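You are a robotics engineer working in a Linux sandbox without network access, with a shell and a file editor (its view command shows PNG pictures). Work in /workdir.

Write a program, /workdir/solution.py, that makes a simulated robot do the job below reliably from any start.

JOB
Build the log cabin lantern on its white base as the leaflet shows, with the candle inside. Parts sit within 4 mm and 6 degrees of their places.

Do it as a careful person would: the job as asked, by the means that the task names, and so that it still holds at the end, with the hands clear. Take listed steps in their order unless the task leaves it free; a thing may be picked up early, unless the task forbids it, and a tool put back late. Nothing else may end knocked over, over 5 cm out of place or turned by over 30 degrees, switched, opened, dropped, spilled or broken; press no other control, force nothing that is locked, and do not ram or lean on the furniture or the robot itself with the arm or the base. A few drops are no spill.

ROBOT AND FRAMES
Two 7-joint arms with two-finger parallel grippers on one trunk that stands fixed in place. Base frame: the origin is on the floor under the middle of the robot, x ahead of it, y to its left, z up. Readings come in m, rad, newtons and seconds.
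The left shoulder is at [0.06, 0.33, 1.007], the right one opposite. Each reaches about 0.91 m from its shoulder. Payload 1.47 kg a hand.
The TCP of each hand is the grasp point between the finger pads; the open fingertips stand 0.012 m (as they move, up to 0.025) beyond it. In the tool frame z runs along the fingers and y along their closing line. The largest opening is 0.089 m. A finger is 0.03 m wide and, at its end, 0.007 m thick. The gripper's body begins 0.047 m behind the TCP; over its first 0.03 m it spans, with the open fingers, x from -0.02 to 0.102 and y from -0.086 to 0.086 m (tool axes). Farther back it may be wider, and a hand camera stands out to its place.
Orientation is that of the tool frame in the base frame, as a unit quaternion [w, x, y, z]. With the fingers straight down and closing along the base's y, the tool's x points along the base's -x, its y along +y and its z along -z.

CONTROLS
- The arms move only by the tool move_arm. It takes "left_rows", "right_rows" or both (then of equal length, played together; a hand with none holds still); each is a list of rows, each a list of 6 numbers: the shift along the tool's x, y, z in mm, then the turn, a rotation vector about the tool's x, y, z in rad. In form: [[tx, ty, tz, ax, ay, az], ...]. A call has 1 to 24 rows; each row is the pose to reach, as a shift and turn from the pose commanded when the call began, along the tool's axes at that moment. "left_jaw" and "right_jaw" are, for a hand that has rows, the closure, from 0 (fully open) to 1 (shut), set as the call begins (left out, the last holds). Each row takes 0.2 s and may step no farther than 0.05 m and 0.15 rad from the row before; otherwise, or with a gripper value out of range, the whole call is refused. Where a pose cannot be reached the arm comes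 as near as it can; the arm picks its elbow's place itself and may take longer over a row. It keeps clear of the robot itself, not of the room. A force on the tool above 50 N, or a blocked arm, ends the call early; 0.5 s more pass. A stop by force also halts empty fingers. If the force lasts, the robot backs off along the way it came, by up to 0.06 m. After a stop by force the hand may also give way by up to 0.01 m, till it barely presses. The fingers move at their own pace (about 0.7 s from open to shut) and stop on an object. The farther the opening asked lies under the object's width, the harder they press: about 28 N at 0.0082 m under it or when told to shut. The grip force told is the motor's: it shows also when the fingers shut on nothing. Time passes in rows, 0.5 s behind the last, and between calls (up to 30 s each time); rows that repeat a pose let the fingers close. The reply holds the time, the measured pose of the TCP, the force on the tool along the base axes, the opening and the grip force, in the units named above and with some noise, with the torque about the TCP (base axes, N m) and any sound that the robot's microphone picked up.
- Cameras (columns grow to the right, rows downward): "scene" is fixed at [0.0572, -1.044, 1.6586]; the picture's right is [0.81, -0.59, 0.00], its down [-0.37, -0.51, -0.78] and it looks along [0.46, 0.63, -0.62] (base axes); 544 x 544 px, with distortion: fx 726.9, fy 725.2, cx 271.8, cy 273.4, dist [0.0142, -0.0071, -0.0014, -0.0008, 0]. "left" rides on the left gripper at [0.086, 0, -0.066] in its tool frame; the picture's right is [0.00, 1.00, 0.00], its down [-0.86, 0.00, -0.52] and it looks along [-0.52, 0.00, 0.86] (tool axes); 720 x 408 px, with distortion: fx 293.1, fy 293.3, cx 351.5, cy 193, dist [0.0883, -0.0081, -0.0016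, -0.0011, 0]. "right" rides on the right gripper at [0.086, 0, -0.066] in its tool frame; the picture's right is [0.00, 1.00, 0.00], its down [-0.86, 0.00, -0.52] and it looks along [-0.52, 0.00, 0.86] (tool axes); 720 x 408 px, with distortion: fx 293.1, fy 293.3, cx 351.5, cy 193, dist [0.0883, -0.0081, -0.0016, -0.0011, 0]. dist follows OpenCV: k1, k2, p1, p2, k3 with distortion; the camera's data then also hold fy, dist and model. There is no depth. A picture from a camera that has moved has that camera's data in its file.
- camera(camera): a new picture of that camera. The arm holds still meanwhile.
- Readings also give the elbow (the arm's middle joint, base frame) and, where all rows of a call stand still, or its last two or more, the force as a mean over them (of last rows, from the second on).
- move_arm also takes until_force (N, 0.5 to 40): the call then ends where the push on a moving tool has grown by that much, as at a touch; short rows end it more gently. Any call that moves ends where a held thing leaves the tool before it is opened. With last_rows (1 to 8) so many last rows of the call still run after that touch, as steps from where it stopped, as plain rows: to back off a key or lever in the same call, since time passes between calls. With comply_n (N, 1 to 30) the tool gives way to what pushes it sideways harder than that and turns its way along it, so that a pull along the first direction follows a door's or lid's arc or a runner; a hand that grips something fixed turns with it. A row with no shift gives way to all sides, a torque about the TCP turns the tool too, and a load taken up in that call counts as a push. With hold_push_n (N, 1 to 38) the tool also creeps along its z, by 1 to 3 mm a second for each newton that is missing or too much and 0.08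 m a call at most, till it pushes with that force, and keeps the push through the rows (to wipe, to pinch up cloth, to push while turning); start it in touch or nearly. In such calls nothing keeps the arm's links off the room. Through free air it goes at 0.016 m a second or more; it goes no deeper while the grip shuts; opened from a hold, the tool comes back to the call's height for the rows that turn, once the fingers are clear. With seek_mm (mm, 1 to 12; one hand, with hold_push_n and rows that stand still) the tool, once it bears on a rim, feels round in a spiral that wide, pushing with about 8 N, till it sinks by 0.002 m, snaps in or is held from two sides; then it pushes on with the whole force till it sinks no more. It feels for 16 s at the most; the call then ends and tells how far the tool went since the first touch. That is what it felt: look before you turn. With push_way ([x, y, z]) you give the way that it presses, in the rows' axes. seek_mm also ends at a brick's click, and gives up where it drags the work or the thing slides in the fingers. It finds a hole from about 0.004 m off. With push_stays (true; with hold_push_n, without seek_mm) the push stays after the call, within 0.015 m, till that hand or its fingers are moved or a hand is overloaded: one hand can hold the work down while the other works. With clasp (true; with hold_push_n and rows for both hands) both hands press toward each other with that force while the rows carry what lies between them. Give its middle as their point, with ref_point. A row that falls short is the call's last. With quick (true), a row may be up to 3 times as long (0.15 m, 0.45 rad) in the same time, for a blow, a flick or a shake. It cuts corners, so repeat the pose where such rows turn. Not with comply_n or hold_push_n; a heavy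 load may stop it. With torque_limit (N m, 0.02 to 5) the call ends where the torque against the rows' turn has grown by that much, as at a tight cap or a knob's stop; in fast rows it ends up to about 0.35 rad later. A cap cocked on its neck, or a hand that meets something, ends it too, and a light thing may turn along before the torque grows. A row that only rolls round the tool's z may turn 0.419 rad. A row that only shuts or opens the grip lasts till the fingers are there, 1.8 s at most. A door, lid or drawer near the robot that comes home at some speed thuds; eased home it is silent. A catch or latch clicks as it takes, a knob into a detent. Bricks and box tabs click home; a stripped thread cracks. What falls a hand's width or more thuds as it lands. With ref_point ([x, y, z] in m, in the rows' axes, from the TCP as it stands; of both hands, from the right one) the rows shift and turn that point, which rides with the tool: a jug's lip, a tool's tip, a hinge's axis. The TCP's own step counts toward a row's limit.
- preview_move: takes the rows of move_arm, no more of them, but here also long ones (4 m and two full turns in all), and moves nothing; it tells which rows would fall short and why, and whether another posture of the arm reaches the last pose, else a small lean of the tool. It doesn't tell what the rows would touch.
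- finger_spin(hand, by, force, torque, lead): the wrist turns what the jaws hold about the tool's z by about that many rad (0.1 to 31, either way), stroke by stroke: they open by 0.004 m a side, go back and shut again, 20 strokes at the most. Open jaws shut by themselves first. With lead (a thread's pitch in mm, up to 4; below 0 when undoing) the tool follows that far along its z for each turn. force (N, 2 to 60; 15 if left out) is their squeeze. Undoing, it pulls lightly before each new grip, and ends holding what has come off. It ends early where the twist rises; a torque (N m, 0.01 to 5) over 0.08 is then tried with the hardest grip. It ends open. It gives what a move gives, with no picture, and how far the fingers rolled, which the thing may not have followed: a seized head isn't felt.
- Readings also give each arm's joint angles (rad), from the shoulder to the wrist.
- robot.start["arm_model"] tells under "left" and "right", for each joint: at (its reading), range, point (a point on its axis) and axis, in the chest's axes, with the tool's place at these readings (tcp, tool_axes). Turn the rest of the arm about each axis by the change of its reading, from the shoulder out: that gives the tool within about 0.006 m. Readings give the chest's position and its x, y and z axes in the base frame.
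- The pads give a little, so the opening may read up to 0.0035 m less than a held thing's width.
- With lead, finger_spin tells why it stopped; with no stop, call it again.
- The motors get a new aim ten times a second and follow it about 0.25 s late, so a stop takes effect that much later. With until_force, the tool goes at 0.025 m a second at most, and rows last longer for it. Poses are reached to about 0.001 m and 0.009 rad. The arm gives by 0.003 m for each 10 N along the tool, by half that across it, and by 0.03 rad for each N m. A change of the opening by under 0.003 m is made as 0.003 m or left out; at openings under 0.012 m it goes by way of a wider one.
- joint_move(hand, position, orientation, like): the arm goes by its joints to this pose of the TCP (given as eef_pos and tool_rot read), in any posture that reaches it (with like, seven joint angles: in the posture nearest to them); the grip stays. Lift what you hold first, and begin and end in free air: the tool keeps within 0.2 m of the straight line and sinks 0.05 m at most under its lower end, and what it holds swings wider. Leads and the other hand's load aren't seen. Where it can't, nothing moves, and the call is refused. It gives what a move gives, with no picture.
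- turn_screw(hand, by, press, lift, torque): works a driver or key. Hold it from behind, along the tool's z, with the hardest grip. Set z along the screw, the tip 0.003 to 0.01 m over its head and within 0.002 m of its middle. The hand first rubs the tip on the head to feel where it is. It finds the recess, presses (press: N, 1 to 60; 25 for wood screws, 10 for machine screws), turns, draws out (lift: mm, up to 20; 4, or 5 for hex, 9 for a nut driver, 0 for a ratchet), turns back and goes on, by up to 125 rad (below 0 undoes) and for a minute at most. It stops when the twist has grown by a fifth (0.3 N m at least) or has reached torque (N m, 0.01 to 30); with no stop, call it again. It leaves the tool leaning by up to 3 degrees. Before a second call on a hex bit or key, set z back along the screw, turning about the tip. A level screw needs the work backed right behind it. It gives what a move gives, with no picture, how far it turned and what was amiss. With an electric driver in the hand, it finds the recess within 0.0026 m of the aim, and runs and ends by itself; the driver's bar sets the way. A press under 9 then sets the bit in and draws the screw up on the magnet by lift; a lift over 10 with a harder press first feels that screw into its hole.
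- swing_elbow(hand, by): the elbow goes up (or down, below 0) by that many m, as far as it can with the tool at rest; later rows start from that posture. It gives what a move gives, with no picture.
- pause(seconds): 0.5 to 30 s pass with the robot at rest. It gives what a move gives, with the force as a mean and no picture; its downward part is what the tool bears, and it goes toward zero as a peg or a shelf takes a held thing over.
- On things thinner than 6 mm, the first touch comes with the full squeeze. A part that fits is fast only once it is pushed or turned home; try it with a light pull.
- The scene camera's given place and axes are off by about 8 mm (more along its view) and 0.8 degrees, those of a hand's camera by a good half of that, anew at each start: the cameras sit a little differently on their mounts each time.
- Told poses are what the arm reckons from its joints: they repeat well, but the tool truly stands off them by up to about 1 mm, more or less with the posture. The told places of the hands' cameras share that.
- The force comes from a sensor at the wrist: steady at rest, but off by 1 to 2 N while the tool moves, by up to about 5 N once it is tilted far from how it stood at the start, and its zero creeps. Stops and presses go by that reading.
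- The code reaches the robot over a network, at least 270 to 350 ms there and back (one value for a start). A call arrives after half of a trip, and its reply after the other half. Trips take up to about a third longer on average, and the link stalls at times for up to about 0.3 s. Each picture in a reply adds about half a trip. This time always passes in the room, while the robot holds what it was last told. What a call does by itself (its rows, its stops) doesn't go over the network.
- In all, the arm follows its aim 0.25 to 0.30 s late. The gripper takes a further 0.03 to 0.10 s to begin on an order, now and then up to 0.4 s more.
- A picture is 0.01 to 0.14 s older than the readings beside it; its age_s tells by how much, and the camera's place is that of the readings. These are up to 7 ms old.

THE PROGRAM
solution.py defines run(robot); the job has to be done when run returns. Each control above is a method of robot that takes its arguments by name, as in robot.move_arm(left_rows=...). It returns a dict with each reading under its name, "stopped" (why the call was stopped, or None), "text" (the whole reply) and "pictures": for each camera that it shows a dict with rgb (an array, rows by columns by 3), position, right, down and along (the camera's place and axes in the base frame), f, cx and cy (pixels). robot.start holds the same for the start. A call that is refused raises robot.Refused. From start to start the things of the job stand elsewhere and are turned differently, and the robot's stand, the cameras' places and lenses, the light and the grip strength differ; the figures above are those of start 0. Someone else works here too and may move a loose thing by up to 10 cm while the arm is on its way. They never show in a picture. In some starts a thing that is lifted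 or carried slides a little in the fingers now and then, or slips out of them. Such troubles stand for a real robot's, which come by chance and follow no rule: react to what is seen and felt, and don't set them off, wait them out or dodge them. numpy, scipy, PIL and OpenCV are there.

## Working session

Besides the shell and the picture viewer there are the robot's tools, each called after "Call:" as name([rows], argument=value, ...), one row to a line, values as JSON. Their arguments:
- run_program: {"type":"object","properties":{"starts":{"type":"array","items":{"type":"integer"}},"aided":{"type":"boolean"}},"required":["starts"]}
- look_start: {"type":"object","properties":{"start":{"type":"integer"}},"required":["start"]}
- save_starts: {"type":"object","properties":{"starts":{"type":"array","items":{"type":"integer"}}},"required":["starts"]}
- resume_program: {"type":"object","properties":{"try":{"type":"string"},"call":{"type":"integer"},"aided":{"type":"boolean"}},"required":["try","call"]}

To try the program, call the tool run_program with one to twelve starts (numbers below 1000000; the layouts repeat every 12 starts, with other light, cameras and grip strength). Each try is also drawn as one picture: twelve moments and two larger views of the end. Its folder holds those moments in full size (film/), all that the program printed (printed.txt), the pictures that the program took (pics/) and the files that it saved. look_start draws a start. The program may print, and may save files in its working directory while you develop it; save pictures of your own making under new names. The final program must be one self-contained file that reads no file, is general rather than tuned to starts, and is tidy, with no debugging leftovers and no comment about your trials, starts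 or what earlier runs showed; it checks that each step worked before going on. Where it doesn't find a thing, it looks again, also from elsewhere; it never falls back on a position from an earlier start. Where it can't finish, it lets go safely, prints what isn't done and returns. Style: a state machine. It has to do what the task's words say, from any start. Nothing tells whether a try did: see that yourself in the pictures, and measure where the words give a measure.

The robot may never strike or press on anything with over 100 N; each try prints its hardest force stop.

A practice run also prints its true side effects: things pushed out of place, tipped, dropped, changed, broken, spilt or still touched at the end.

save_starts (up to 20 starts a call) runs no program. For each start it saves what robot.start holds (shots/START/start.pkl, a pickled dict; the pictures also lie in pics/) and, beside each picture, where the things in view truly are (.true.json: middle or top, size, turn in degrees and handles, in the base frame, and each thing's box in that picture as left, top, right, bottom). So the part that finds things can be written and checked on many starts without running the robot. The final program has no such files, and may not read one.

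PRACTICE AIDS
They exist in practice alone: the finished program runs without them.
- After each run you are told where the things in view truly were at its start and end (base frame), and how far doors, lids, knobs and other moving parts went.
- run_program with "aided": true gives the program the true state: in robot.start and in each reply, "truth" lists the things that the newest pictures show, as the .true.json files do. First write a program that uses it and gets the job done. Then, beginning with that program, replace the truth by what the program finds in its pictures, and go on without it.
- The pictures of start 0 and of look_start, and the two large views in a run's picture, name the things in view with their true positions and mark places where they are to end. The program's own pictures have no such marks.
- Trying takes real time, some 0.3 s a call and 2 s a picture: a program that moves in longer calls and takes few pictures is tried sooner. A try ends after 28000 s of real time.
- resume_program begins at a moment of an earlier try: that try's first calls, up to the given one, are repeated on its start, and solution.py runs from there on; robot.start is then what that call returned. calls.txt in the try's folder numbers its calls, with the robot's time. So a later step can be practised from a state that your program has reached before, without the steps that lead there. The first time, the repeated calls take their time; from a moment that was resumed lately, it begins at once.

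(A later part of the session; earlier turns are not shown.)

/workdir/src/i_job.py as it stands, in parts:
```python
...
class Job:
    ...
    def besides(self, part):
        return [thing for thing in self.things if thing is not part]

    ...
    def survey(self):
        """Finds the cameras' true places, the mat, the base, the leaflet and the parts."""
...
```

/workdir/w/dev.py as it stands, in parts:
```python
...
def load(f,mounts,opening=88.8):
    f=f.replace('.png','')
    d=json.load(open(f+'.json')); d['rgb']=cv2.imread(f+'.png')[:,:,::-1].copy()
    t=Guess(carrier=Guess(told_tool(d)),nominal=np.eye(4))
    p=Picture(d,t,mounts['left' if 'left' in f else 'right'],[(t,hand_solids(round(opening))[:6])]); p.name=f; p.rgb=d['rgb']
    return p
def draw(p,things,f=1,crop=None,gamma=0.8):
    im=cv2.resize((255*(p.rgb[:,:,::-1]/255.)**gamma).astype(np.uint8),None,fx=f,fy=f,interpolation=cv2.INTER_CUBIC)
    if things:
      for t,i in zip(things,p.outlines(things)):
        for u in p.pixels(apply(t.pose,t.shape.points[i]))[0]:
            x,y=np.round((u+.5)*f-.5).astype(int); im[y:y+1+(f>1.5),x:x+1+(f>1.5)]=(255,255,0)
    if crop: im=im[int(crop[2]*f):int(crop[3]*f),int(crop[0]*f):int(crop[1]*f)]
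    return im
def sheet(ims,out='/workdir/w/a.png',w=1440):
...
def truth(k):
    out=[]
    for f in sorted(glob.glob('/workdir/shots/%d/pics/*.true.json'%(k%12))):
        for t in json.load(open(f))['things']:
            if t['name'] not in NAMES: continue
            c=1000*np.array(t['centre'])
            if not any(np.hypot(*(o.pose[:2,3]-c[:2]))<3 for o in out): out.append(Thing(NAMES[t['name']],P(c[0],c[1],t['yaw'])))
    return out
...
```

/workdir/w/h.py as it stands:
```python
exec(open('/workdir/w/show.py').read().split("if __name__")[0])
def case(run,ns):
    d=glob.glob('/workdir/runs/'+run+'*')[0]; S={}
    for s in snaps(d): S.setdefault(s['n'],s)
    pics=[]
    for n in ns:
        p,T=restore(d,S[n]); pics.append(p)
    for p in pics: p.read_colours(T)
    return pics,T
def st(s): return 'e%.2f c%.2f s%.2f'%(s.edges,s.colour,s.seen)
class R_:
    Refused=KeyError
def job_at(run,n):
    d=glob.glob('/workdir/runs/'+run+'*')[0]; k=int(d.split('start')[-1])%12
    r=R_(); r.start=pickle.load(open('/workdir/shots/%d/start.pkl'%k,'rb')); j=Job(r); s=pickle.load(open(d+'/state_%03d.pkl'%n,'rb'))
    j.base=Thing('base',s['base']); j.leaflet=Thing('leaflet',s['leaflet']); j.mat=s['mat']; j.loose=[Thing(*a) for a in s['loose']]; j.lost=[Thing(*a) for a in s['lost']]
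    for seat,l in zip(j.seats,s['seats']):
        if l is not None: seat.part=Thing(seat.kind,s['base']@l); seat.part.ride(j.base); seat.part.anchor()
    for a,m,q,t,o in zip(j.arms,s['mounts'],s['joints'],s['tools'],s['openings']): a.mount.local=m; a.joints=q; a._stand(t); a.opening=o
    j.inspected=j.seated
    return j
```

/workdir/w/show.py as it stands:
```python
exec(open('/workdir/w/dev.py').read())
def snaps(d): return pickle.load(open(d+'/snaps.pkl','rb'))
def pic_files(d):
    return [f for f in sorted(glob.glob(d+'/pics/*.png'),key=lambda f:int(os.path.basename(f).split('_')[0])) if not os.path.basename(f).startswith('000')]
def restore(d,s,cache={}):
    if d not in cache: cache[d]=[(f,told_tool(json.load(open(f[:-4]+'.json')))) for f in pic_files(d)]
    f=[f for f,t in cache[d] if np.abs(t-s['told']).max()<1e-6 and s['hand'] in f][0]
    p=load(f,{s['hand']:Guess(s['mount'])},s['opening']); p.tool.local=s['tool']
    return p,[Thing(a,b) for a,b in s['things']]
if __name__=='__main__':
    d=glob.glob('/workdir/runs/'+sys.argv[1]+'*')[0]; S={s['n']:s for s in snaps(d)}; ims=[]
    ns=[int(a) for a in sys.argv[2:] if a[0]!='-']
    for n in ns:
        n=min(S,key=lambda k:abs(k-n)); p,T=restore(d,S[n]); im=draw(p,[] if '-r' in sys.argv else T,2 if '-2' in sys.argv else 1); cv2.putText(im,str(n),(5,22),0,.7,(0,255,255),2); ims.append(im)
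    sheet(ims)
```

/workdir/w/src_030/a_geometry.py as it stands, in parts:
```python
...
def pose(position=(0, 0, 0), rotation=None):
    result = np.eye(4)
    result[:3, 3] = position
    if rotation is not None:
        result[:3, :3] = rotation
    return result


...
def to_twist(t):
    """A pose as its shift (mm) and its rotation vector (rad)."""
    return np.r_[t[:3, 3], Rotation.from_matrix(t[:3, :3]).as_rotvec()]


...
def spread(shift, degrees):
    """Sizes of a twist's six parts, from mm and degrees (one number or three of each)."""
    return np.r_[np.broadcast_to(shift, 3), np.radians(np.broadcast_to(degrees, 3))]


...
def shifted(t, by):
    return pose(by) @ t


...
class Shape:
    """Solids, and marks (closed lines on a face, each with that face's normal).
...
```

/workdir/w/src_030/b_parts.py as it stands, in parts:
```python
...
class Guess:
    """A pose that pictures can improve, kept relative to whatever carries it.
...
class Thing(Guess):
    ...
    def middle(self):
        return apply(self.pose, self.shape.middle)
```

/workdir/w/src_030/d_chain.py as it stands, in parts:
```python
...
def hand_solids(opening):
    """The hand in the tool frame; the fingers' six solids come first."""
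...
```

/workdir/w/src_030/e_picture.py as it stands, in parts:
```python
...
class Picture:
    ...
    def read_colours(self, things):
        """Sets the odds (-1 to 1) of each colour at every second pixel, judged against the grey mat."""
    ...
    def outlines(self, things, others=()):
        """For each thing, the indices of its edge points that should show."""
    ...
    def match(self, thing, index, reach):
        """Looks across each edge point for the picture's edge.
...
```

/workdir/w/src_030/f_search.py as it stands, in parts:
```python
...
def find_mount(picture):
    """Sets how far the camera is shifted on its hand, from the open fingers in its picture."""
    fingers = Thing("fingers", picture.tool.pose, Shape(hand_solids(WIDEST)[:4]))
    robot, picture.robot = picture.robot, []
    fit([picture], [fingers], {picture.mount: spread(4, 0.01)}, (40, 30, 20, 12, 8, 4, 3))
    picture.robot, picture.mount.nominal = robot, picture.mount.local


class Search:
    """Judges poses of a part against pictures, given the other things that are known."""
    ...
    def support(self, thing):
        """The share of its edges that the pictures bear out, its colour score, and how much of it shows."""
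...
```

```bash
cd /workdir && cat > w/t63.py <<'E'
exec(open('/workdir/w/h.py').read())
def cases():
    seen=set()
    for d in sorted(glob.glob('/workdir/runs/0*'))[::-1]:
        k=d.split('start')[1]
        if k in seen or not os.path.exists(d+'/snaps.pkl') or d.split('/')[-1]<'010': continue
        fs=pic_files(d)
        if len(fs)<8: continue
        seen.add(k)
        for h in('left','right'):
            g=[f for f in fs[:8] if h in f]
            if len(g)>2: yield k,h,g
def pic(f):
    p=load(f,{h:Guess(nominal=np.eye(4)) for h in('left','right')}); p.read_colours([]); return p
def score(p,F):
    i=p.outlines([F])[0]; _,_,o,w=p.match(F,i,2); return np.mean(np.minimum(2*w,1)*np.exp(-(o/.9)**2))
if __name__=='__main__':
  for k,h,g in cases():
    p=pic(g[2]); find_mount(p); m0=p.mount.local.copy(); p.robot=[]
    F=Thing("fingers", p.tool.pose, Shape(hand_solids(WIDEST)[:4])); s0=score(p,F); R=[]
    for dv in box((-2.5,0,2.5),[0],(-2.5,0,2.5)):
        p.mount.local=shifted(m0,dv); p.mount.nominal=np.eye(4)
        fit([p],[F],{p.mount:spread(4,.01)},(5,4,3,2)); R.append((score(p,F),p.mount.local[:3,3]))
    s,m=max(R,key=lambda r:r[0])
    print(k,h[0],m0[:3,3],'%.2f'%s0,m-m0[:3,3],'%.2f'%s, '<<<' if np.linalg.norm(m-m0[:3,3])>1 else '')
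E
OMP_NUM_THREADS=1 python3 w/t63.py
```

```text
107 l [ 5.58  1.56 -7.2 ] 0.41 [ 0.03 -0.03 -0.25] 0.41 
107 r [-0.22 -1.01  7.05] 0.52 [-0.04  0.   -0.22] 0.55 
106 l [ 7.3  -1.72 -0.66] 0.51 [-0.04 -0.05  0.32] 0.51 
106 r [-0.55 -0.45  5.12] 0.55 [-0.01  0.01 -0.19] 0.54 
105 l [-0.58 -3.27 -2.47] 0.42 [ 0.02 -0.01 -0.15] 0.42 
105 r [ 6.32  1.69 -6.93] 0.41 [ 0.06  0.   -0.37] 0.42 
104 l [-2.47  4.41 -2.18] 0.34 [-0.01  0.03 -0.04] 0.34 
104 r [ 4.18 -1.25 -0.62] 0.48 [-0.01 -0.   -0.16] 0.49 
103 l [ 1.35 -1.13  2.53] 0.50 [ 0.01  0.02 -0.22] 0.51 
103 r [ 0.02  0.12 -6.35] 0.39 [-0.   -0.03 -0.14] 0.39 
102 l [ 1.64 -0.19  6.15] 0.54 [-0.05 -0.02 -0.24] 0.61 
102 r [-1.5  -2.12  2.8 ] 0.51 [-0.04 -0.02 -0.16] 0.53 
101 l [ 2.    0.69 -0.11] 0.46 [ 0.02 -0.02 -0.33] 0.50 
101 r [-0.66 -1.26  5.58] 0.54 [-0.05 -0.01 -0.14] 0.56 
100 l [-3.16  2.41  4.44] 0.51 [-0.02 -0.04 -0.18] 0.53 
100 r [-1.61  5.15  2.86] 0.47 [ 0.01 -0.01 -0.08] 0.48 
20 l [ 0.63 -0.79 -2.83] 0.41 [-0.01 -0.01 -0.16] 0.41 
20 r [-1.26  2.1   3.81] 0.45 [-0.02  0.01 -0.05] 0.45 
17 l [ 3.57  2.41 -6.39] 0.42 [ 0.04  0.02 -0.24] 0.43 
17 r [2.27 2.35 1.06] 0.49 [-0.02  0.02 -0.21] 0.51 
16 l [-0.57  0.17  0.21] 0.48 [ 0.01 -0.02 -0.15] 0.50 
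16 r [-0.7  -0.24  2.18] 0.51 [-0.01 -0.02 -0.28] 0.56 
12 l [-1.63  2.57  0.11] 0.43 [ 0.05 -0.01 -0.12] 0.44 
12 r [0.22 0.06 0.21] 0.45 [ 0.02 -0.02 -0.28] 0.46 
19 l [ 6.83  1.33 -1.23] 0.52 [ 0.   -0.02 -0.19] 0.54 
19 r [-3.25 -2.88  7.79] 0.45 [-0.05 -0.01  0.  ] 0.45 
18 l [-0.83  0.39 12.33] 0.46 [ 0.02 -0.02  1.92] 0.48 <<<
18 r [-3.51  1.31  8.81] 0.47 [-0.05  0.09  0.6 ] 0.51 
15 l [2.65 8.62 1.67] 0.46 [ 0.    0.06 -0.29] 0.50 
15 r [ 0.92 -3.25 -1.43] 0.39 [ 0.03  0.   -0.32] 0.41 
14 l [ 0.29 -1.38  1.  ] 0.44 [ 0.01 -0.01 -0.08] 0.44 
14 r [ 0.84 -4.91  0.7 ] 0.50 [-0.01 -0.   -0.31] 0.51 
13 l [-0.37 -1.    0.8 ] 0.53 [-0.02 -0.01 -0.09] 0.53 
13 r [ 1.76 -5.85  1.51] 0.46 [ 0.12 -0.11 -0.45] 0.49 
9 l [ 6.09  3.42 -7.06] 0.45 [ 0.09  0.03 -0.25] 0.48 
9 r [-3.86  4.24  8.56] 0.51 [-0.06  0.   -0.16] 0.54 
8 l [-2.34 -1.13  5.7 ] 0.53 [-0.04 -0.06  0.57] 0.54 
8 r [ 1.2   1.88 -1.65] 0.42 [ 0.02 -0.01 -0.21] 0.42 
7 l [-3.41 -3.04  6.18] 0.50 [ 0.04 -0.02 -0.16] 0.51 
7 r [-2.61  0.89  4.46] 0.49 [-0.01  0.   -0.07] 0.49 
6 l [ -0.05  -0.93 -11.12] 0.41 [ 0.05 -0.01 -0.19] 0.42 
6 r [ 0.07  2.91 -0.54] 0.44 [ 0.   -0.02 -0.29] 0.46 
11 l [-0.73  0.14  1.6 ] 0.49 [ 0.02 -0.   -0.24] 0.51 
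11 r [1.39 4.63 3.19] 0.43 [ 0.05 -0.07  0.34] 0.43 
10 l [-0.6  -0.99 -0.9 ] 0.45 [ 0.03  0.01 -0.01] 0.45 
10 r [-0.07 -2.18 -0.25] 0.47 [ 0.02 -0.   -0.37] 0.48 
3 l [ 8.22 -0.28  4.9 ] 0.24 [ 0.11 -0.19 -1.1 ] 0.28 <<<
3 r [-0.62  2.42  5.81] 0.38 [ 2.09 -0.1  -0.18] 0.41 <<<
5 l [1.59 2.7  0.3 ] 0.45 [ 0.09  0.01 -0.14] 0.44 
5 r [ 4.71 -1.94 -4.77] 0.43 [ 0.06 -0.01 -0.33] 0.43 
4 l [-6.03 -1.75 -1.34] 0.42 [-0.05 -0.04 -0.14] 0.42 
4 r [ 0.83 -1.3   4.84] 0.58 [-0.03  0.01 -0.1 ] 0.58 
2 l [-5.2   0.59 -0.08] 0.39 [ 0.   -0.   -0.13] 0.39 
2 r [ 9.9   4.37 -4.85] 0.44 [ 0.02  0.02 -0.39] 0.47 
1 l [-0.74  3.29  1.49] 0.48 [ 0.01 -0.03 -0.19] 0.49 
1 r [-0.97 -0.34 -1.31] 0.43 [ 0.02  0.   -0.36] 0.44 
0 l [ 2.46 -5.14 -5.97] 0.40 [ 0.05 -0.05 -0.33] 0.42 
0 r [-0.52  2.75  3.06] 0.51 [-0.02 -0.02 -0.13] 0.52 
34 l [-2.98  2.93  5.26] 0.50 [-0.02 -0.03 -0.19] 0.53 
34 r [-4.91 -0.09  9.46] 0.56 [-0.01 -0.03  0.11] 0.56 
32 l [1.02 0.15 2.03] 0.49 [0.01 0.01 0.01] 0.49 
32 r [ -1.21   3.01 -10.3 ] 0.38 [ 0.03 -0.03 -0.08] 0.38 
31 l [-3.68  3.16 -3.51] 0.38 [ 0.01  0.01 -0.15] 0.39 
31 r [-4.83  6.94  8.43] 0.52 [-0.04  0.02 -0.1 ] 0.53 
30 l [ 0.74 -0.2  10.68] 0.56 [ 0.28  0.1  -0.14] 0.58 
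30 r [-10.11   3.41   9.16] 0.53 [-0.05  0.03 -0.17] 0.55 
29 l [ 2.07  2.3  -1.95] 0.41 [ 0.03 -0.04  0.06] 0.42 
29 r [-2.44 -3.86  2.38] 0.47 [-0.01 -0.01 -0.1 ] 0.45 
28 l [-1.95 -0.9   6.75] 0.56 [-0.02 -0.02 -0.09] 0.57 
28 r [ 5.91  1.56 -5.58] 0.44 [ 0.01  0.   -0.19] 0.45 
26 l [ 2.5   5.07 -4.5 ] 0.35 [ 0.05 -0.   -0.32] 0.39 
26 r [ 6.24  6.39 -0.5 ] 0.52 [-0.01  0.02 -0.04] 0.51 
24 l [-1.72 -0.68  2.81] 0.46 [ 0.01 -0.01 -0.15] 0.47 
24 r [0.31 2.15 9.6 ] 0.54 [-0.01  0.02 -0.11] 0.54 
35 l [-2.32 -6.05  4.29] 0.45 [-0.04  0.03  0.25] 0.46 
35 r [-1.85 -0.38  2.64] 0.48 [ 0.02  0.01 -0.1 ] 0.48 
33 l [-2.3   1.32 -0.58] 0.43 [ 0.02  0.01 -0.25] 0.44 
33 r [-4.46  1.38 10.39] 0.52 [-0.03 -0.   -0.03] 0.52 
27 l [ 0.67 -0.04  6.32] 0.54 [-0.02  0.01 -0.18] 0.56 
27 r [-1.46  6.38  9.56] 0.39 [-0.02 -0.06 -1.02] 0.44 <<<
25 l [-3.24 -5.07  2.08] 0.48 [-0.02 -0.01 -0.11] 0.49 
25 r [-0.55  1.19 -0.14] 0.43 [0.02 0.03 0.02] 0.44 
```

```bash
cd /workdir && cat w/t38.py; cat > w/t64.py <<'E'
exec(open('/workdir/w/t63.py').read().split("if __name__")[0])
def survey_of(run,verbose=True):
    d=glob.glob('/workdir/runs/'+run)[0]; fs=pic_files(d)[:8]; k=int(d.split('start')[-1])%12
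    r=R_(); r.start=pickle.load(open('/workdir/shots/%d/start.pkl'%k,'rb')); j=Job(r)
    M={a.name:a.mount for a in j.arms}; P=[load(f,M) for f in fs]
    for p in P: p.read_colours([])
    j.look_all_over=lambda arm,shift=0:[p for p in P if arm.name in p.name]
    return j,P
if __name__=='__main__':
  for run in sys.argv[1:]:
    j,P=survey_of(run); f0=fit
    def fit(pictures,things,free,*a,**k):
        f0(pictures,things,free,*a,**k)
        if any(x.mount in free for x in j.arms): print(len(things),[to_twist(x.mount.local)*[1,1,1,57.3,57.3,57.3] for x in j.arms])
    j.survey(); fit=f0
    for p in P: print(p.name[-12:],to_twist(p.tool.local)*[1,1,1,57.3,57.3,57.3],p.lens[:2])
    print([round(t.pose[2,3],1) for t in j.things])
E
OMP_NUM_THREADS=1 python3 w/t64.py 030_start107 030_start106
```

```text
exec(open('/workdir/w/dev.py').read())
for k in map(int,sys.argv[1:]):
    t0=time.process_time()
    V,M=survey_pics(k)
    for v in V: v.read_colours([])
    find_mount(V[3]); find_mount(V[6])
    mat=find_mat(V); T=truth(k)
    base=find_base(V,mat)
    free={m:spread((.1,.1,.5),.5) for m in M.values()}; free[base]=spread((8,8,.3),(.05,.05,3))
    fit(V,[base],free,(6,5,4,3,2))
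    free.update({v.tool:spread(.7,.08) for v in V}); 
    leaf=find_leaflet(V,mat,[base]); foot=apply(leaf.pose,np.array([(10,-215,0),(400,-215,0),(400,215,0),(10,215,0)]))[:,:2]
    ok=lambda x:within(x,mat)&~within(x,foot)
    se=Search(V,[base]); u=se.support(leaf); print(k,leaf.pose[:2,3].round(),'e%.2f'%u.edges,end=' ')
    se=Search(V,[base,leaf])
    kinds=['board','board','gable','gable','ridge','dark log','dark log']+['pale log']*4+['short log']*4+['tree','tree','candle','chimney']
    for bar in(.55,.55,.55,.55):
        for t in se.collect(kinds,ok,'upright',bar): kinds.remove(t.kind)
        B=[t for t in se.known if t is not leaf]
        free.update({b:spread((2,2,.1),(.05,.05,2)) for b in B}); free.update({m:spread((.3,.3,.5),.5) for m in M.values()})
        fit(V,B,free,(4,3,2,1.5)); se=Search(V,se.known)
        if not kinds: break
    e=[min([np.linalg.norm(o.middle-t.middle) for t in B if o.kind==t.kind]+[999]) for o in T]
    print(kinds,'maxerr %.1f t%.1f'%(max(e),time.process_time()-t0),[(t.kind,t.pose[2,:3]) for t in B if t.pose[2,2]<.999],flush=True)
1 [array([ 5.58,  1.56, -7.2 ,  0.  ,  0.  , -0.  ]), array([0., 0., 0., 0., 0., 0.])]
1 [array([ 5.58,  1.56, -7.2 ,  0.  ,  0.  , -0.  ]), array([-0.22, -1.01,  7.05, -0.  ,  0.  ,  0.  ])]
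1 [array([  5.69,   1.45, -11.07,   0.26,   0.34,  -0.46]), array([-0.48, -1.05,  6.01, -0.15, -0.15,  0.07])]
16 [array([  6.35,   1.52, -10.5 ,   0.33,   0.25,  -0.31]), array([-0.18, -0.84,  6.08, -0.12, -0.09,  0.08])]
19 [array([  6.51,   1.51, -10.67,   0.36,   0.27,  -0.24]), array([-0.17, -0.82,  6.1 , -0.12, -0.07,  0.1 ])]
20 [array([  6.53,   1.47, -10.61,   0.34,   0.28,  -0.24]), array([-0.15, -0.81,  6.12, -0.12, -0.07,  0.11])]
ics/004_left [ 1.32  0.   -1.49 -0.03 -0.01  0.01] (293.1, 293.3)
ics/008_left [ 0.98 -0.6  -1.86  0.05 -0.04  0.05] (293.1, 293.3)
ics/012_left [ 1.35  0.1  -1.38 -0.04  0.05 -0.05] (293.1, 293.3)
ics/014_left [ 1.48  0.04 -1.99  0.03  0.01 -0.02] (293.1, 293.3)
cs/018_right [ 0.88  0.67 -1.16 -0.01  0.05 -0.  ] (293.1, 293.3)
cs/022_right [ 0.03  0.34 -0.72 -0.01  0.    0.02] (293.1, 293.3)
cs/026_right [-0.03  0.3  -0.26  0.   -0.01 -0.  ] (293.1, 293.3)
cs/028_right [-0.5  -0.21  0.31  0.01 -0.05 -0.01] (293.1, 293.3)
[739.7, 740.2, 739.5, 739.5, 739.7, 739.1, 739.3, 739.6, 739.0, 739.6, 739.1, 739.8, 739.4, 740.0, 740.0, 738.9, 739.0, 740.0, 739.1, 740.0, 739.7]
1 [array([ 7.3 , -1.72, -0.66, -0.  , -0.  ,  0.  ]), array([0., 0., 0., 0., 0., 0.])]
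1 [array([ 7.3 , -1.72, -0.66, -0.  , -0.  ,  0.  ]), array([-0.55, -0.45,  5.12, -0.  ,  0.  ,  0.  ])]
1 [array([ 7.13, -2.1 , -2.19, -0.27, -0.06,  0.28]), array([-0.64, -0.13,  2.47, -0.03,  0.2 ,  0.49])]
18 [array([ 7.46, -2.23, -1.31, -0.32, -0.36,  0.02]), array([-0.39, -0.03,  3.46,  0.1 ,  0.18,  0.66])]
20 [array([ 7.43, -2.22, -1.37, -0.3 , -0.36, -0.  ]), array([-0.34, -0.02,  3.53,  0.12,  0.18,  0.65])]
ics/004_left [-0.77  0.09  0.69 -0.16 -0.08 -0.04] (293.1, 293.3)
ics/008_left [ 1.02 -0.3  -1.74 -0.06  0.06  0.1 ] (293.1, 293.3)
ics/012_left [ 0.31 -1.13 -0.28  0.12 -0.01 -0.  ] (293.1, 293.3)
ics/014_left [ 0.18 -1.42 -0.04  0.1   0.02 -0.07] (293.1, 293.3)
cs/018_right [ 0.34  1.06 -0.78  0.06  0.01  0.01] (293.1, 293.3)
cs/022_right [-0.19 -0.21 -1.3  -0.01 -0.04 -0.  ] (293.1, 293.3)
cs/026_right [ 0.66  0.99 -0.73 -0.04  0.01 -0.01] (293.1, 293.3)
cs/028_right [ 0.3   0.49 -0.3  -0.    0.03  0.01] (293.1, 293.3)
[740.1, 740.5, 739.8, 739.6, 739.9, 740.0, 739.9, 740.0, 740.2, 739.8, 739.8, 740.1, 740.3, 739.7, 740.0, 739.3, 739.7, 740.0, 740.3, 739.8, 739.8]
```

```bash
cd /workdir && for r in 030_start107 030_start106 030_start100 021_start24; do python3 - $r <<'E'
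import json,glob,sys
for d in glob.glob('/workdir/runs/'+sys.argv[1]):
  for h in('left','right','scene'):
    j=json.load(open(d+'/pics/000_%s.json'%h)); print(sys.argv[1],h,{k:j[k] for k in j if k not in('position','right','down','along')})
E
done
cat > w/t65.py <<'E'
exec(open('/workdir/w/t63.py').read().split("if __name__")[0])
seen=set(); view=CAMERA[:3,2]
for d in sorted(glob.glob('/workdir/runs/0*'))[::-1]:
    k=d.split('start')[1]
    if k in seen or not os.path.exists(d+'/snaps.pkl') or d.split('/')[-1]<'016': continue
    S=snaps(d); seen.add(k); out=[]
    first={}
    for s in S: first.setdefault(s['n'],s)
    ns=sorted(first)[:8]; fs=pic_files(d)
    for h in('left','right'):
        g=[f for f in fs[:8] if h in f]
        if len(g)<3: continue
        p=pic(g[2]); find_mount(p); m0=p.mount.local[:3,3]
        late=[s for s in S if s['hand']==h and s['n']>ns[-1]]
        sv=[first[n] for n in ns if first[n]['hand']==h]
        if not late: continue
        m=late[0]['mount'][:3,3]
        out.append('%s mount-fingers %5.1f  +survey slack %5.1f  late slack %5.1f'%(h[0],(m-m0)@view,np.mean([(s['mount'][:3,3]+s['tool'][:3,3]-m0)@view for s in sv]),np.median([s['tool'][:3,3]@view for s in late])))
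    L=open(d+'/log.txt').read().split('\n'); zs={'left':[],'right':[]}; hand=None; st_=''
    for l in L:
        if ' plan ' in l: hand='left' if ' left ' in l else 'right'; islog=' log ' in l
        if 'height' in l and hand and islog and prev_lower: zs[hand].append(float(l.split()[-1])); prev_lower=False
        if l.endswith('LOWER'): prev_lower=True
    print('%4s'%k,' | '.join(out),'heights',[np.round(np.median(v),1) if v else None for v in zs.values()])
E
OMP_NUM_THREADS=1 python3 w/t65.py
```

```text
030_start107 left {'f': 293.1, 'cx': 351.5, 'cy': 193.0, 'fy': 293.3, 'dist': [0.0883, -0.0081, -0.0016, -0.0011, 0], 'model': 'radial', 'age_s': 0.047}
030_start107 right {'f': 293.1, 'cx': 351.5, 'cy': 193.0, 'fy': 293.3, 'dist': [0.0883, -0.0081, -0.0016, -0.0011, 0], 'model': 'radial', 'age_s': 0.025}
030_start107 scene {'f': 511.5, 'cx': 271.8, 'cy': 273.4, 'fy': 510.3, 'dist': [0.0142, -0.0071, -0.0014, -0.0008, 0], 'model': 'radial', 'age_s': 0.092}
030_start106 left {'f': 293.1, 'cx': 351.5, 'cy': 193.0, 'fy': 293.3, 'dist': [0.0883, -0.0081, -0.0016, -0.0011, 0], 'model': 'radial', 'age_s': 0.107}
030_start106 right {'f': 293.1, 'cx': 351.5, 'cy': 193.0, 'fy': 293.3, 'dist': [0.0883, -0.0081, -0.0016, -0.0011, 0], 'model': 'radial', 'age_s': 0.102}
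030_start106 scene {'f': 557.7, 'cx': 271.8, 'cy': 273.4, 'fy': 556.5, 'dist': [0.0142, -0.0071, -0.0014, -0.0008, 0], 'model': 'radial', 'age_s': 0.109}
030_start100 left {'f': 293.1, 'cx': 351.5, 'cy': 193.0, 'fy': 293.3, 'dist': [0.0883, -0.0081, -0.0016, -0.0011, 0], 'model': 'radial', 'age_s': 0.053}
030_start100 right {'f': 293.1, 'cx': 351.5, 'cy': 193.0, 'fy': 293.3, 'dist': [0.0883, -0.0081, -0.0016, -0.0011, 0], 'model': 'radial', 'age_s': 0.039}
030_start100 scene {'f': 577.9, 'cx': 271.8, 'cy': 273.4, 'fy': 576.6, 'dist': [0.0142, -0.0071, -0.0014, -0.0008, 0], 'model': 'radial', 'age_s': 0.066}
021_start24 left {'f': 293.1, 'cx': 351.5, 'cy': 193.0, 'fy': 293.3, 'dist': [0.0883, -0.0081, -0.0016, -0.0011, 0], 'model': 'radial', 'age_s': 0.044}
021_start24 right {'f': 293.1, 'cx': 351.5, 'cy': 193.0, 'fy': 293.3, 'dist': [0.0883, -0.0081, -0.0016, -0.0011, 0], 'model': 'radial', 'age_s': 0.039}
021_start24 scene {'f': 485.2, 'cx': 271.8, 'cy': 273.4, 'fy': 484.1, 'dist': [0.0142, -0.0071, -0.0014, -0.0008, 0], 'model': 'radial', 'age_s': 0.024}
 107 l mount-fingers  -3.5  +survey slack  -3.4  late slack  -1.8 | r mount-fingers  -0.8  +survey slack  -0.8  late slack   0.5 heights [4.1, 0.4]
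 106 l mount-fingers  -0.7  +survey slack  -1.2  late slack  -0.3 | r mount-fingers  -1.5  +survey slack  -2.2  late slack  -0.3 heights [-0.2, 0.3]
 105 l mount-fingers  -0.4  +survey slack  -0.4  late slack   0.2 | r mount-fingers  -1.8  +survey slack  -2.1  late slack  -0.7 heights [-0.2, 0.2]
 104 l mount-fingers  -0.5  +survey slack  -1.0  late slack   0.2 | r mount-fingers  -1.3  +survey slack  -0.5  late slack  -0.4 heights [-0.1, 0.1]
 103 l mount-fingers  -0.4  +survey slack  -0.4  late slack  -0.0 | r mount-fingers  -1.5  +survey slack  -1.6  late slack  -0.5 heights [-0.1, 0.2]
 102 l mount-fingers  -0.7  +survey slack  -0.6  late slack   0.1 | r mount-fingers  -1.4  +survey slack  -1.7  late slack  -0.1 heights [-0.0, 0.3]
 101 l mount-fingers  -0.5  +survey slack  -0.7  late slack   0.1 | r mount-fingers  -1.4  +survey slack  -1.4  late slack  -0.3 heights [-1.0, 0.2]
 100 l mount-fingers  -0.1  +survey slack   0.4  late slack   0.1 | r mount-fingers  -1.5  +survey slack  -1.7  late slack  -0.5 heights [0.5, -0.1]
  20 r mount-fingers  -1.4  +survey slack  -1.4  late slack  -0.6 heights [None, None]
  17 l mount-fingers  -0.7  +survey slack  -1.1  late slack  -0.2 | r mount-fingers  -1.3  +survey slack  -1.4  late slack  -0.5 heights [None, None]
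  16 r mount-fingers  -1.4  +survey slack  -1.2  late slack  -0.5 heights [None, None]
  12 r mount-fingers  -1.6  +survey slack  -2.0  late slack  -0.6 heights [None, None]
  19 l mount-fingers  -0.4  +survey slack  -0.0  late slack  -0.4 | r mount-fingers  -1.1  +survey slack  -1.1  late slack  -0.1 heights [-0.1, -0.2]
  18 r mount-fingers  -1.2  +survey slack  -1.2  late slack  -0.4 heights [None, None]
  15 l mount-fingers  -0.4  +survey slack  -0.1  late slack  -0.2 | r mount-fingers  -1.7  +survey slack  -2.0  late slack  -0.7 heights [0.0, 0.1]
  14 l mount-fingers  -0.5  +survey slack   0.5  late slack  -0.1 | r mount-fingers  -1.2  +survey slack  -1.1  late slack  -0.2 heights [0.3, 0.4]
  13 l mount-fingers  -0.4  +survey slack  -0.4  late slack  -0.1 | r mount-fingers  -1.3  +survey slack  -1.5  late slack   0.0 heights [-0.2, 0.1]
   9 l mount-fingers  -1.3  +survey slack  -0.7  late slack  -0.6 | r mount-fingers  -1.1  +survey slack  -0.5  late slack  -0.1 heights [-0.2, 0.3]
   8 l mount-fingers  -0.1  +survey slack   0.8  late slack  -0.1 | r mount-fingers  -1.1  +survey slack  -0.4  late slack  -0.4 heights [-0.4, 0.4]
   7 l mount-fingers  -0.1  +survey slack   0.3  late slack  -0.3 | r mount-fingers  -1.0  +survey slack  -1.0  late slack  -0.1 heights [0.6, 0.2]
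   6 l mount-fingers  -1.5  +survey slack  -2.1  late slack  -1.0 | r mount-fingers  -1.6  +survey slack  -1.9  late slack   0.1 heights [-0.4, 0.4]
  11 l mount-fingers  -0.4  +survey slack  -0.4  late slack  -0.0 | r mount-fingers  -1.1  +survey slack  -1.1  late slack  -0.5 heights [0.2, 0.2]
  10 l mount-fingers  -0.8  +survey slack  -1.2  late slack   0.0 | r mount-fingers  -1.5  +survey slack  -1.9  late slack  -0.5 heights [-0.4, 0.0]
   3 l mount-fingers   3.7  +survey slack   3.9  late slack   0.3 | r mount-fingers   4.1  +survey slack   4.0  late slack  -0.1 heights [None, None]
   5 l mount-fingers  -0.3  +survey slack  -0.1  late slack  -0.1 | r mount-fingers  -1.8  +survey slack  -1.9  late slack  -0.8 heights [0.2, 0.7]
   4 l mount-fingers  -0.8  +survey slack  -1.7  late slack  -0.1 | r mount-fingers  -1.3  +survey slack  -1.2  late slack  -0.5 heights [0.4, 0.0]
   2 l mount-fingers  -0.7  +survey slack  -0.0  late slack  -0.2 | r mount-fingers  -1.5  +survey slack  -1.4  late slack  -1.0 heights [0.4, 0.2]
   1 l mount-fingers  -0.4  +survey slack  -0.6  late slack  -0.1 | r mount-fingers  -1.7  +survey slack  -1.6  late slack  -1.0 heights [-0.3, 0.7]
   0 l mount-fingers  -0.6  +survey slack  -0.7  late slack  -0.2 | r mount-fingers  -1.4  +survey slack  -1.2  late slack  -0.9 heights [0.2, 0.1]
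  34 l mount-fingers  -0.2  +survey slack   0.1  late slack   0.8 | r mount-fingers  -1.2  +survey slack  -1.8  late slack  -0.7 heights [-0.2, 0.4]
  32 l mount-fingers  -0.3  +survey slack   0.0  late slack  -0.0 | r mount-fingers  -1.6  +survey slack  -1.7  late slack  -0.5 heights [0.2, -0.1]
  31 l mount-fingers  -0.6  +survey slack   0.1  late slack  -0.4 | r mount-fingers  -1.0  +survey slack  -0.4  late slack  -0.6 heights [-0.4, 0.2]
  30 l mount-fingers  -0.3  +survey slack   0.2  late slack   0.4 | r mount-fingers  -1.2  +survey slack  -1.1  late slack  -0.2 heights [0.0, 0.4]
  29 l mount-fingers  -1.2  +survey slack  -1.7  late slack   0.3 | r mount-fingers  -1.5  +survey slack  -1.8  late slack  -0.6 heights [0.3, 0.0]
  28 l mount-fingers  -0.3  +survey slack  -0.2  late slack   0.2 | r mount-fingers  -1.8  +survey slack  -1.9  late slack  -0.8 heights [0.2, -0.1]
  26 l mount-fingers  -0.4  +survey slack  -0.3  late slack   0.1 | r mount-fingers  -1.1  +survey slack  -0.4  late slack  -0.6 heights [-0.6, 0.7]
  24 l mount-fingers  -0.5  +survey slack  -0.4  late slack  -0.2 | r mount-fingers  -1.4  +survey slack  -0.3  late slack  -0.4 heights [0.1, 0.6]
  35 l mount-fingers  -0.3  +survey slack   0.2  late slack   0.1 | r mount-fingers  -1.2  +survey slack  -0.9  late slack  -0.5 heights [-0.1, 0.2]
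  33 l mount-fingers  -0.4  +survey slack  -0.6  late slack  -0.0 | r mount-fingers  -1.0  +survey slack  -0.5  late slack  -0.8 heights [0.1, 0.3]
  27 l mount-fingers  -0.3  +survey slack  -0.7  late slack   0.6 | r mount-fingers  -0.9  +survey slack  -0.1  late slack  -0.5 heights [0.2, 0.1]
  25 l mount-fingers  -0.4  +survey slack  -0.8  late slack   0.3 | r mount-fingers  -1.7  +survey slack  -1.9  late slack  -0.8 heights [0.0, 0.8]
```

```bash
cd /workdir && cat > w/t66.py <<'E'
exec(open('/workdir/w/t64.py').read().split("if __name__=='__main__':\n  for run")[0])
for run in sys.argv[1:]:
  for s in (1,.99,.98,.97,1.01):
    j,P=survey_of(run)
    for p in P:
        if 'left' in p.name: p.lens=(p.lens[0]*s,p.lens[1]*s,*p.lens[2:])
    j.survey(); L=[p for p in P if 'left' in p.name]; a=j.arms[0]
    sup=[Search(L,j.besides(t)).support(t) for t in j.besides(j.leaflet)]
    T=truth(int(run.split('start')[1]))
    e=[min((np.r_[o.middle-t.middle] for t in j.things if o.kind==t.kind),key=np.linalg.norm) for o in T if o.middle[1]>100]
    print(run,s,'fingers',a.mount.nominal[:3,3],'mount',to_twist(a.mount.local)*[1,1,1,57.3,57.3,57.3],'slack',np.mean([p.tool.local[:3,3] for p in L],0),'edges %.3f'%np.average([u.edges for u in sup],weights=[u.seen for u in sup]),'err',np.mean(e,0),np.std(e,0),flush=True)
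E
OMP_NUM_THREADS=1 python3 w/t66.py 030_start107 & OMP_NUM_THREADS=1 python3 w/t66.py 030_start106 > w/o2.txt; wait; cat w/o2.txt
```

```text
Traceback (most recent call last):
  File "/workdir/w/t66.py", line 9, in <module>
    T=truth(int(run.split('start')[1]))
  File "<string>", line 37, in truth
TypeError: 'list' object is not callable
Traceback (most recent call last):
  File "/workdir/w/t66.py", line 9, in <module>
    T=truth(int(run.split('start')[1]))
  File "<string>", line 37, in truth
TypeError: 'list' object is not callable
```

```bash
cd /workdir && sed -i 's/j,P=survey_of/j,PP=survey_of/; s/for p in P:/for p in PP:/; s/for p in P if/for p in PP if/' w/t66.py; OMP_NUM_THREADS=1 python3 w/t66.py 030_start107 & OMP_NUM_THREADS=1 python3 w/t66.py 030_start106 > w/o2.txt; wait; cat w/o2.txt
```

```text
030_start107 1 fingers [ 5.58  1.56 -7.2 ] mount [  6.53   1.47 -10.61   0.34   0.28  -0.24] slack [ 1.28 -0.11 -1.68] edges 0.740 err [-0.08 -0.06  0.87] [0.29 0.17 0.2 ]
030_start107 0.99 fingers [ 5.09  1.57 -6.11] mount [ 5.73  1.57 -8.86  0.39  0.16 -0.27] slack [ 0.87  0.   -1.35] edges 0.722 err [ 0.44 -0.22  0.48] [0.3  0.18 0.15]
030_start107 0.98 fingers [ 4.6   1.56 -5.2 ] mount [ 5.22  1.53 -7.19  0.44  0.02 -0.25] slack [ 0.85 -0.03 -0.97] edges 0.742 err [ 0.33 -0.34  0.22] [0.27 0.17 0.13]
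030_start107 0.97 fingers [ 4.11  1.54 -4.33] mount [ 4.57  1.54 -5.49  0.47 -0.11 -0.27] slack [ 0.63 -0.01 -0.57] edges 0.734 err [ 0.5  -0.44 -0.05] [0.27 0.22 0.13]
030_start107 1.01 fingers [ 6.08  1.56 -8.15] mount [  7.22   1.51 -12.49   0.32   0.42  -0.21] slack [ 1.54 -0.07 -2.14] edges 0.737 err [-0.13  0.04  0.84] [0.32 0.21 0.15]
030_start106 1 fingers [ 7.3  -1.72 -0.66] mount [ 7.43 -2.22 -1.38 -0.3  -0.37 -0.01] slack [ 0.19 -0.69 -0.35] edges 0.773 err [-0.68 -0.01  0.09] [0.2 0.4 0.2]
030_start106 0.99 fingers [ 6.78 -1.72  0.29] mount [ 6.72 -2.22  0.36 -0.27 -0.48 -0.01] slack [-0.09 -0.68  0.04] edges 0.772 err [-0.57 -0.11 -0.08] [0.25 0.36 0.2 ]
030_start106 0.98 fingers [ 6.29 -1.7   1.22] mount [ 6.03 -2.2   2.07 -0.23 -0.59 -0.03] slack [-0.36 -0.68  0.41] edges 0.769 err [-0.39 -0.21 -0.28] [0.3  0.33 0.21]
030_start106 0.97 fingers [ 5.83 -1.68  2.08] mount [ 5.31 -2.2   3.72 -0.19 -0.72 -0.06] slack [-0.72 -0.7   0.8 ] edges 0.738 err [ 7.4   1.19 -0.4 ] [18.45  4.15  0.11]
030_start106 1.01 fingers [ 7.75 -1.71 -1.45] mount [ 8.12 -2.22 -3.05 -0.33 -0.29 -0.01] slack [ 0.51 -0.71 -0.78] edges 0.772 err [-0.79  0.08  0.32] [0.17 0.44 0.29]
```

```bash
cd /workdir && cat > w/t67.py <<'E'
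exec(open('/workdir/w/t63.py').read().split("if __name__")[0])
ims=[]
for run,h in (('030_start107','left'),('030_start105','right'),('030_start106','left')):
    g=[f for f in pic_files('/workdir/runs/'+run)[:8] if h in f]
    p=pic(g[2]); find_mount(p); p.robot=[]
    F=Thing("fingers", p.tool.pose, Shape(hand_solids(WIDEST)[:4]))
    ims.append(draw(p,[F],2,(0,720,190,408),0.5))
sheet(ims)
E
OMP_NUM_THREADS=1 python3 w/t67.py; head -30 runs/030_start107/log.txt | cut -c1-150
```

```text
   0   0 SURVEY
   3   1     join r 0 [ 449.7 -449.9  980.3] F [ 0.3  0.1 -0.2] w88.8 
   6   2     join l 0 [496.6 300.4 954.2] F [ 0.2 -0.1  0.1] w88.8 
   9   4     join l 0 [ 595.2  361.3 1133.5] F [-0.2 -0.2  0.1] w88.8 
  13   5     join l 0 [692.7 420.9 911.6] F [-0.3 -0.1  0.1] w88.8 
  15   7     join l 0 [692.7 419.9 942. ] F [-0.5 -0.3  0. ] w88.8 
  20   8     join l 0 [649.  386.4 952.5] F [-0.2 -0.1  0. ] w88.8 
  23  10     join l 0 [634.5 124.2 911.9] F [-0.4 -0.5  0. ] w88.8 
  26  12     join l 0 [449.8 449.5 980.3] F [0.5 0.1 0.3] w88.8 
  29  13     join r 0 [ 496.  -370.2  954.1] F [ 0.6  0.1 -0.4] w88.8 
  34  15     join r 0 [ 615.1 -471.5  942.6] F [-0.1 -0.2 -0.5] w88.8 
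  35  16     join r 0 [ 692.9 -490.7  913.3] F [ 0.2 -0.3 -0.2] w88.8 
  37  18     join r 0 [ 692.8 -491.2  944.5] F [-0.1 -0.2 -0.4] w88.8 
  41  19     join r 0 [ 648.9 -456.9  952.5] F [ 0.6  0.2 -0.7] w88.8 
  44  21     join r 0 [ 635.2 -195.9  912.2] F [ 0.3  0.1 -0.7] w88.8 
  44  22   gather upright 16
  44  22   gather upright [('short log', array([ 580.1, -398.8,  750.8]), array([-0.,  0.,  1.]), 'e0.72 c0.91'), ('dark log', array([826.7, 234. , 75
  44  22   survey 19 [] [947.3  80.4] [array([  6.5,   1.5, -10.7,   0.4,   0.3,  -0.2]), array([-0.2, -0.8,  6.1, -0.1, -0.1,  0.1])] cpu 29.9
  44  22 CHOOSE
  44  22   plan candle [562.6  76.5 739.5] final [711.5 -28.1 755.6] right z [  2.   1. -10.] [  1.   1. -10.] w 38 at [-3.1 -1.8 32.3] cost 0.0 cpu 0
  44  22 APPROACH
  76  23     move r 1 [ 635.2 -195.1  912.2] F [ 0.3  0.  -0.7] w47.4 
  79  24     join r 0 [559.9  74.3 831.8] F [ 0.3  0.2 -0.1] w47.4 
  80  25     join r 0 [559.7  76.  802. ] F [ 0.4 -0.2  0.1] w47.4 
  80  26   see candle e0.86 c0.76 s1.00 moved [ 0.1  0.1  0.  -0.   0.   0. ] slack [ 0.2  0.3 -0.4]
  80  26 GRASP
  84  27     move r 10 [559.3  74.2 772.4] F [0.1 0.2 0. ] w47.4 
  85  28     move r 1 [559.2  74.3 772.7] F [0.  0.2 0.1] w38.1 
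  85  28 CARRY
  87  29     move r 6 [558.6  74.6 811.8] F [ 0.   0.  -0.3] w38.1 
```

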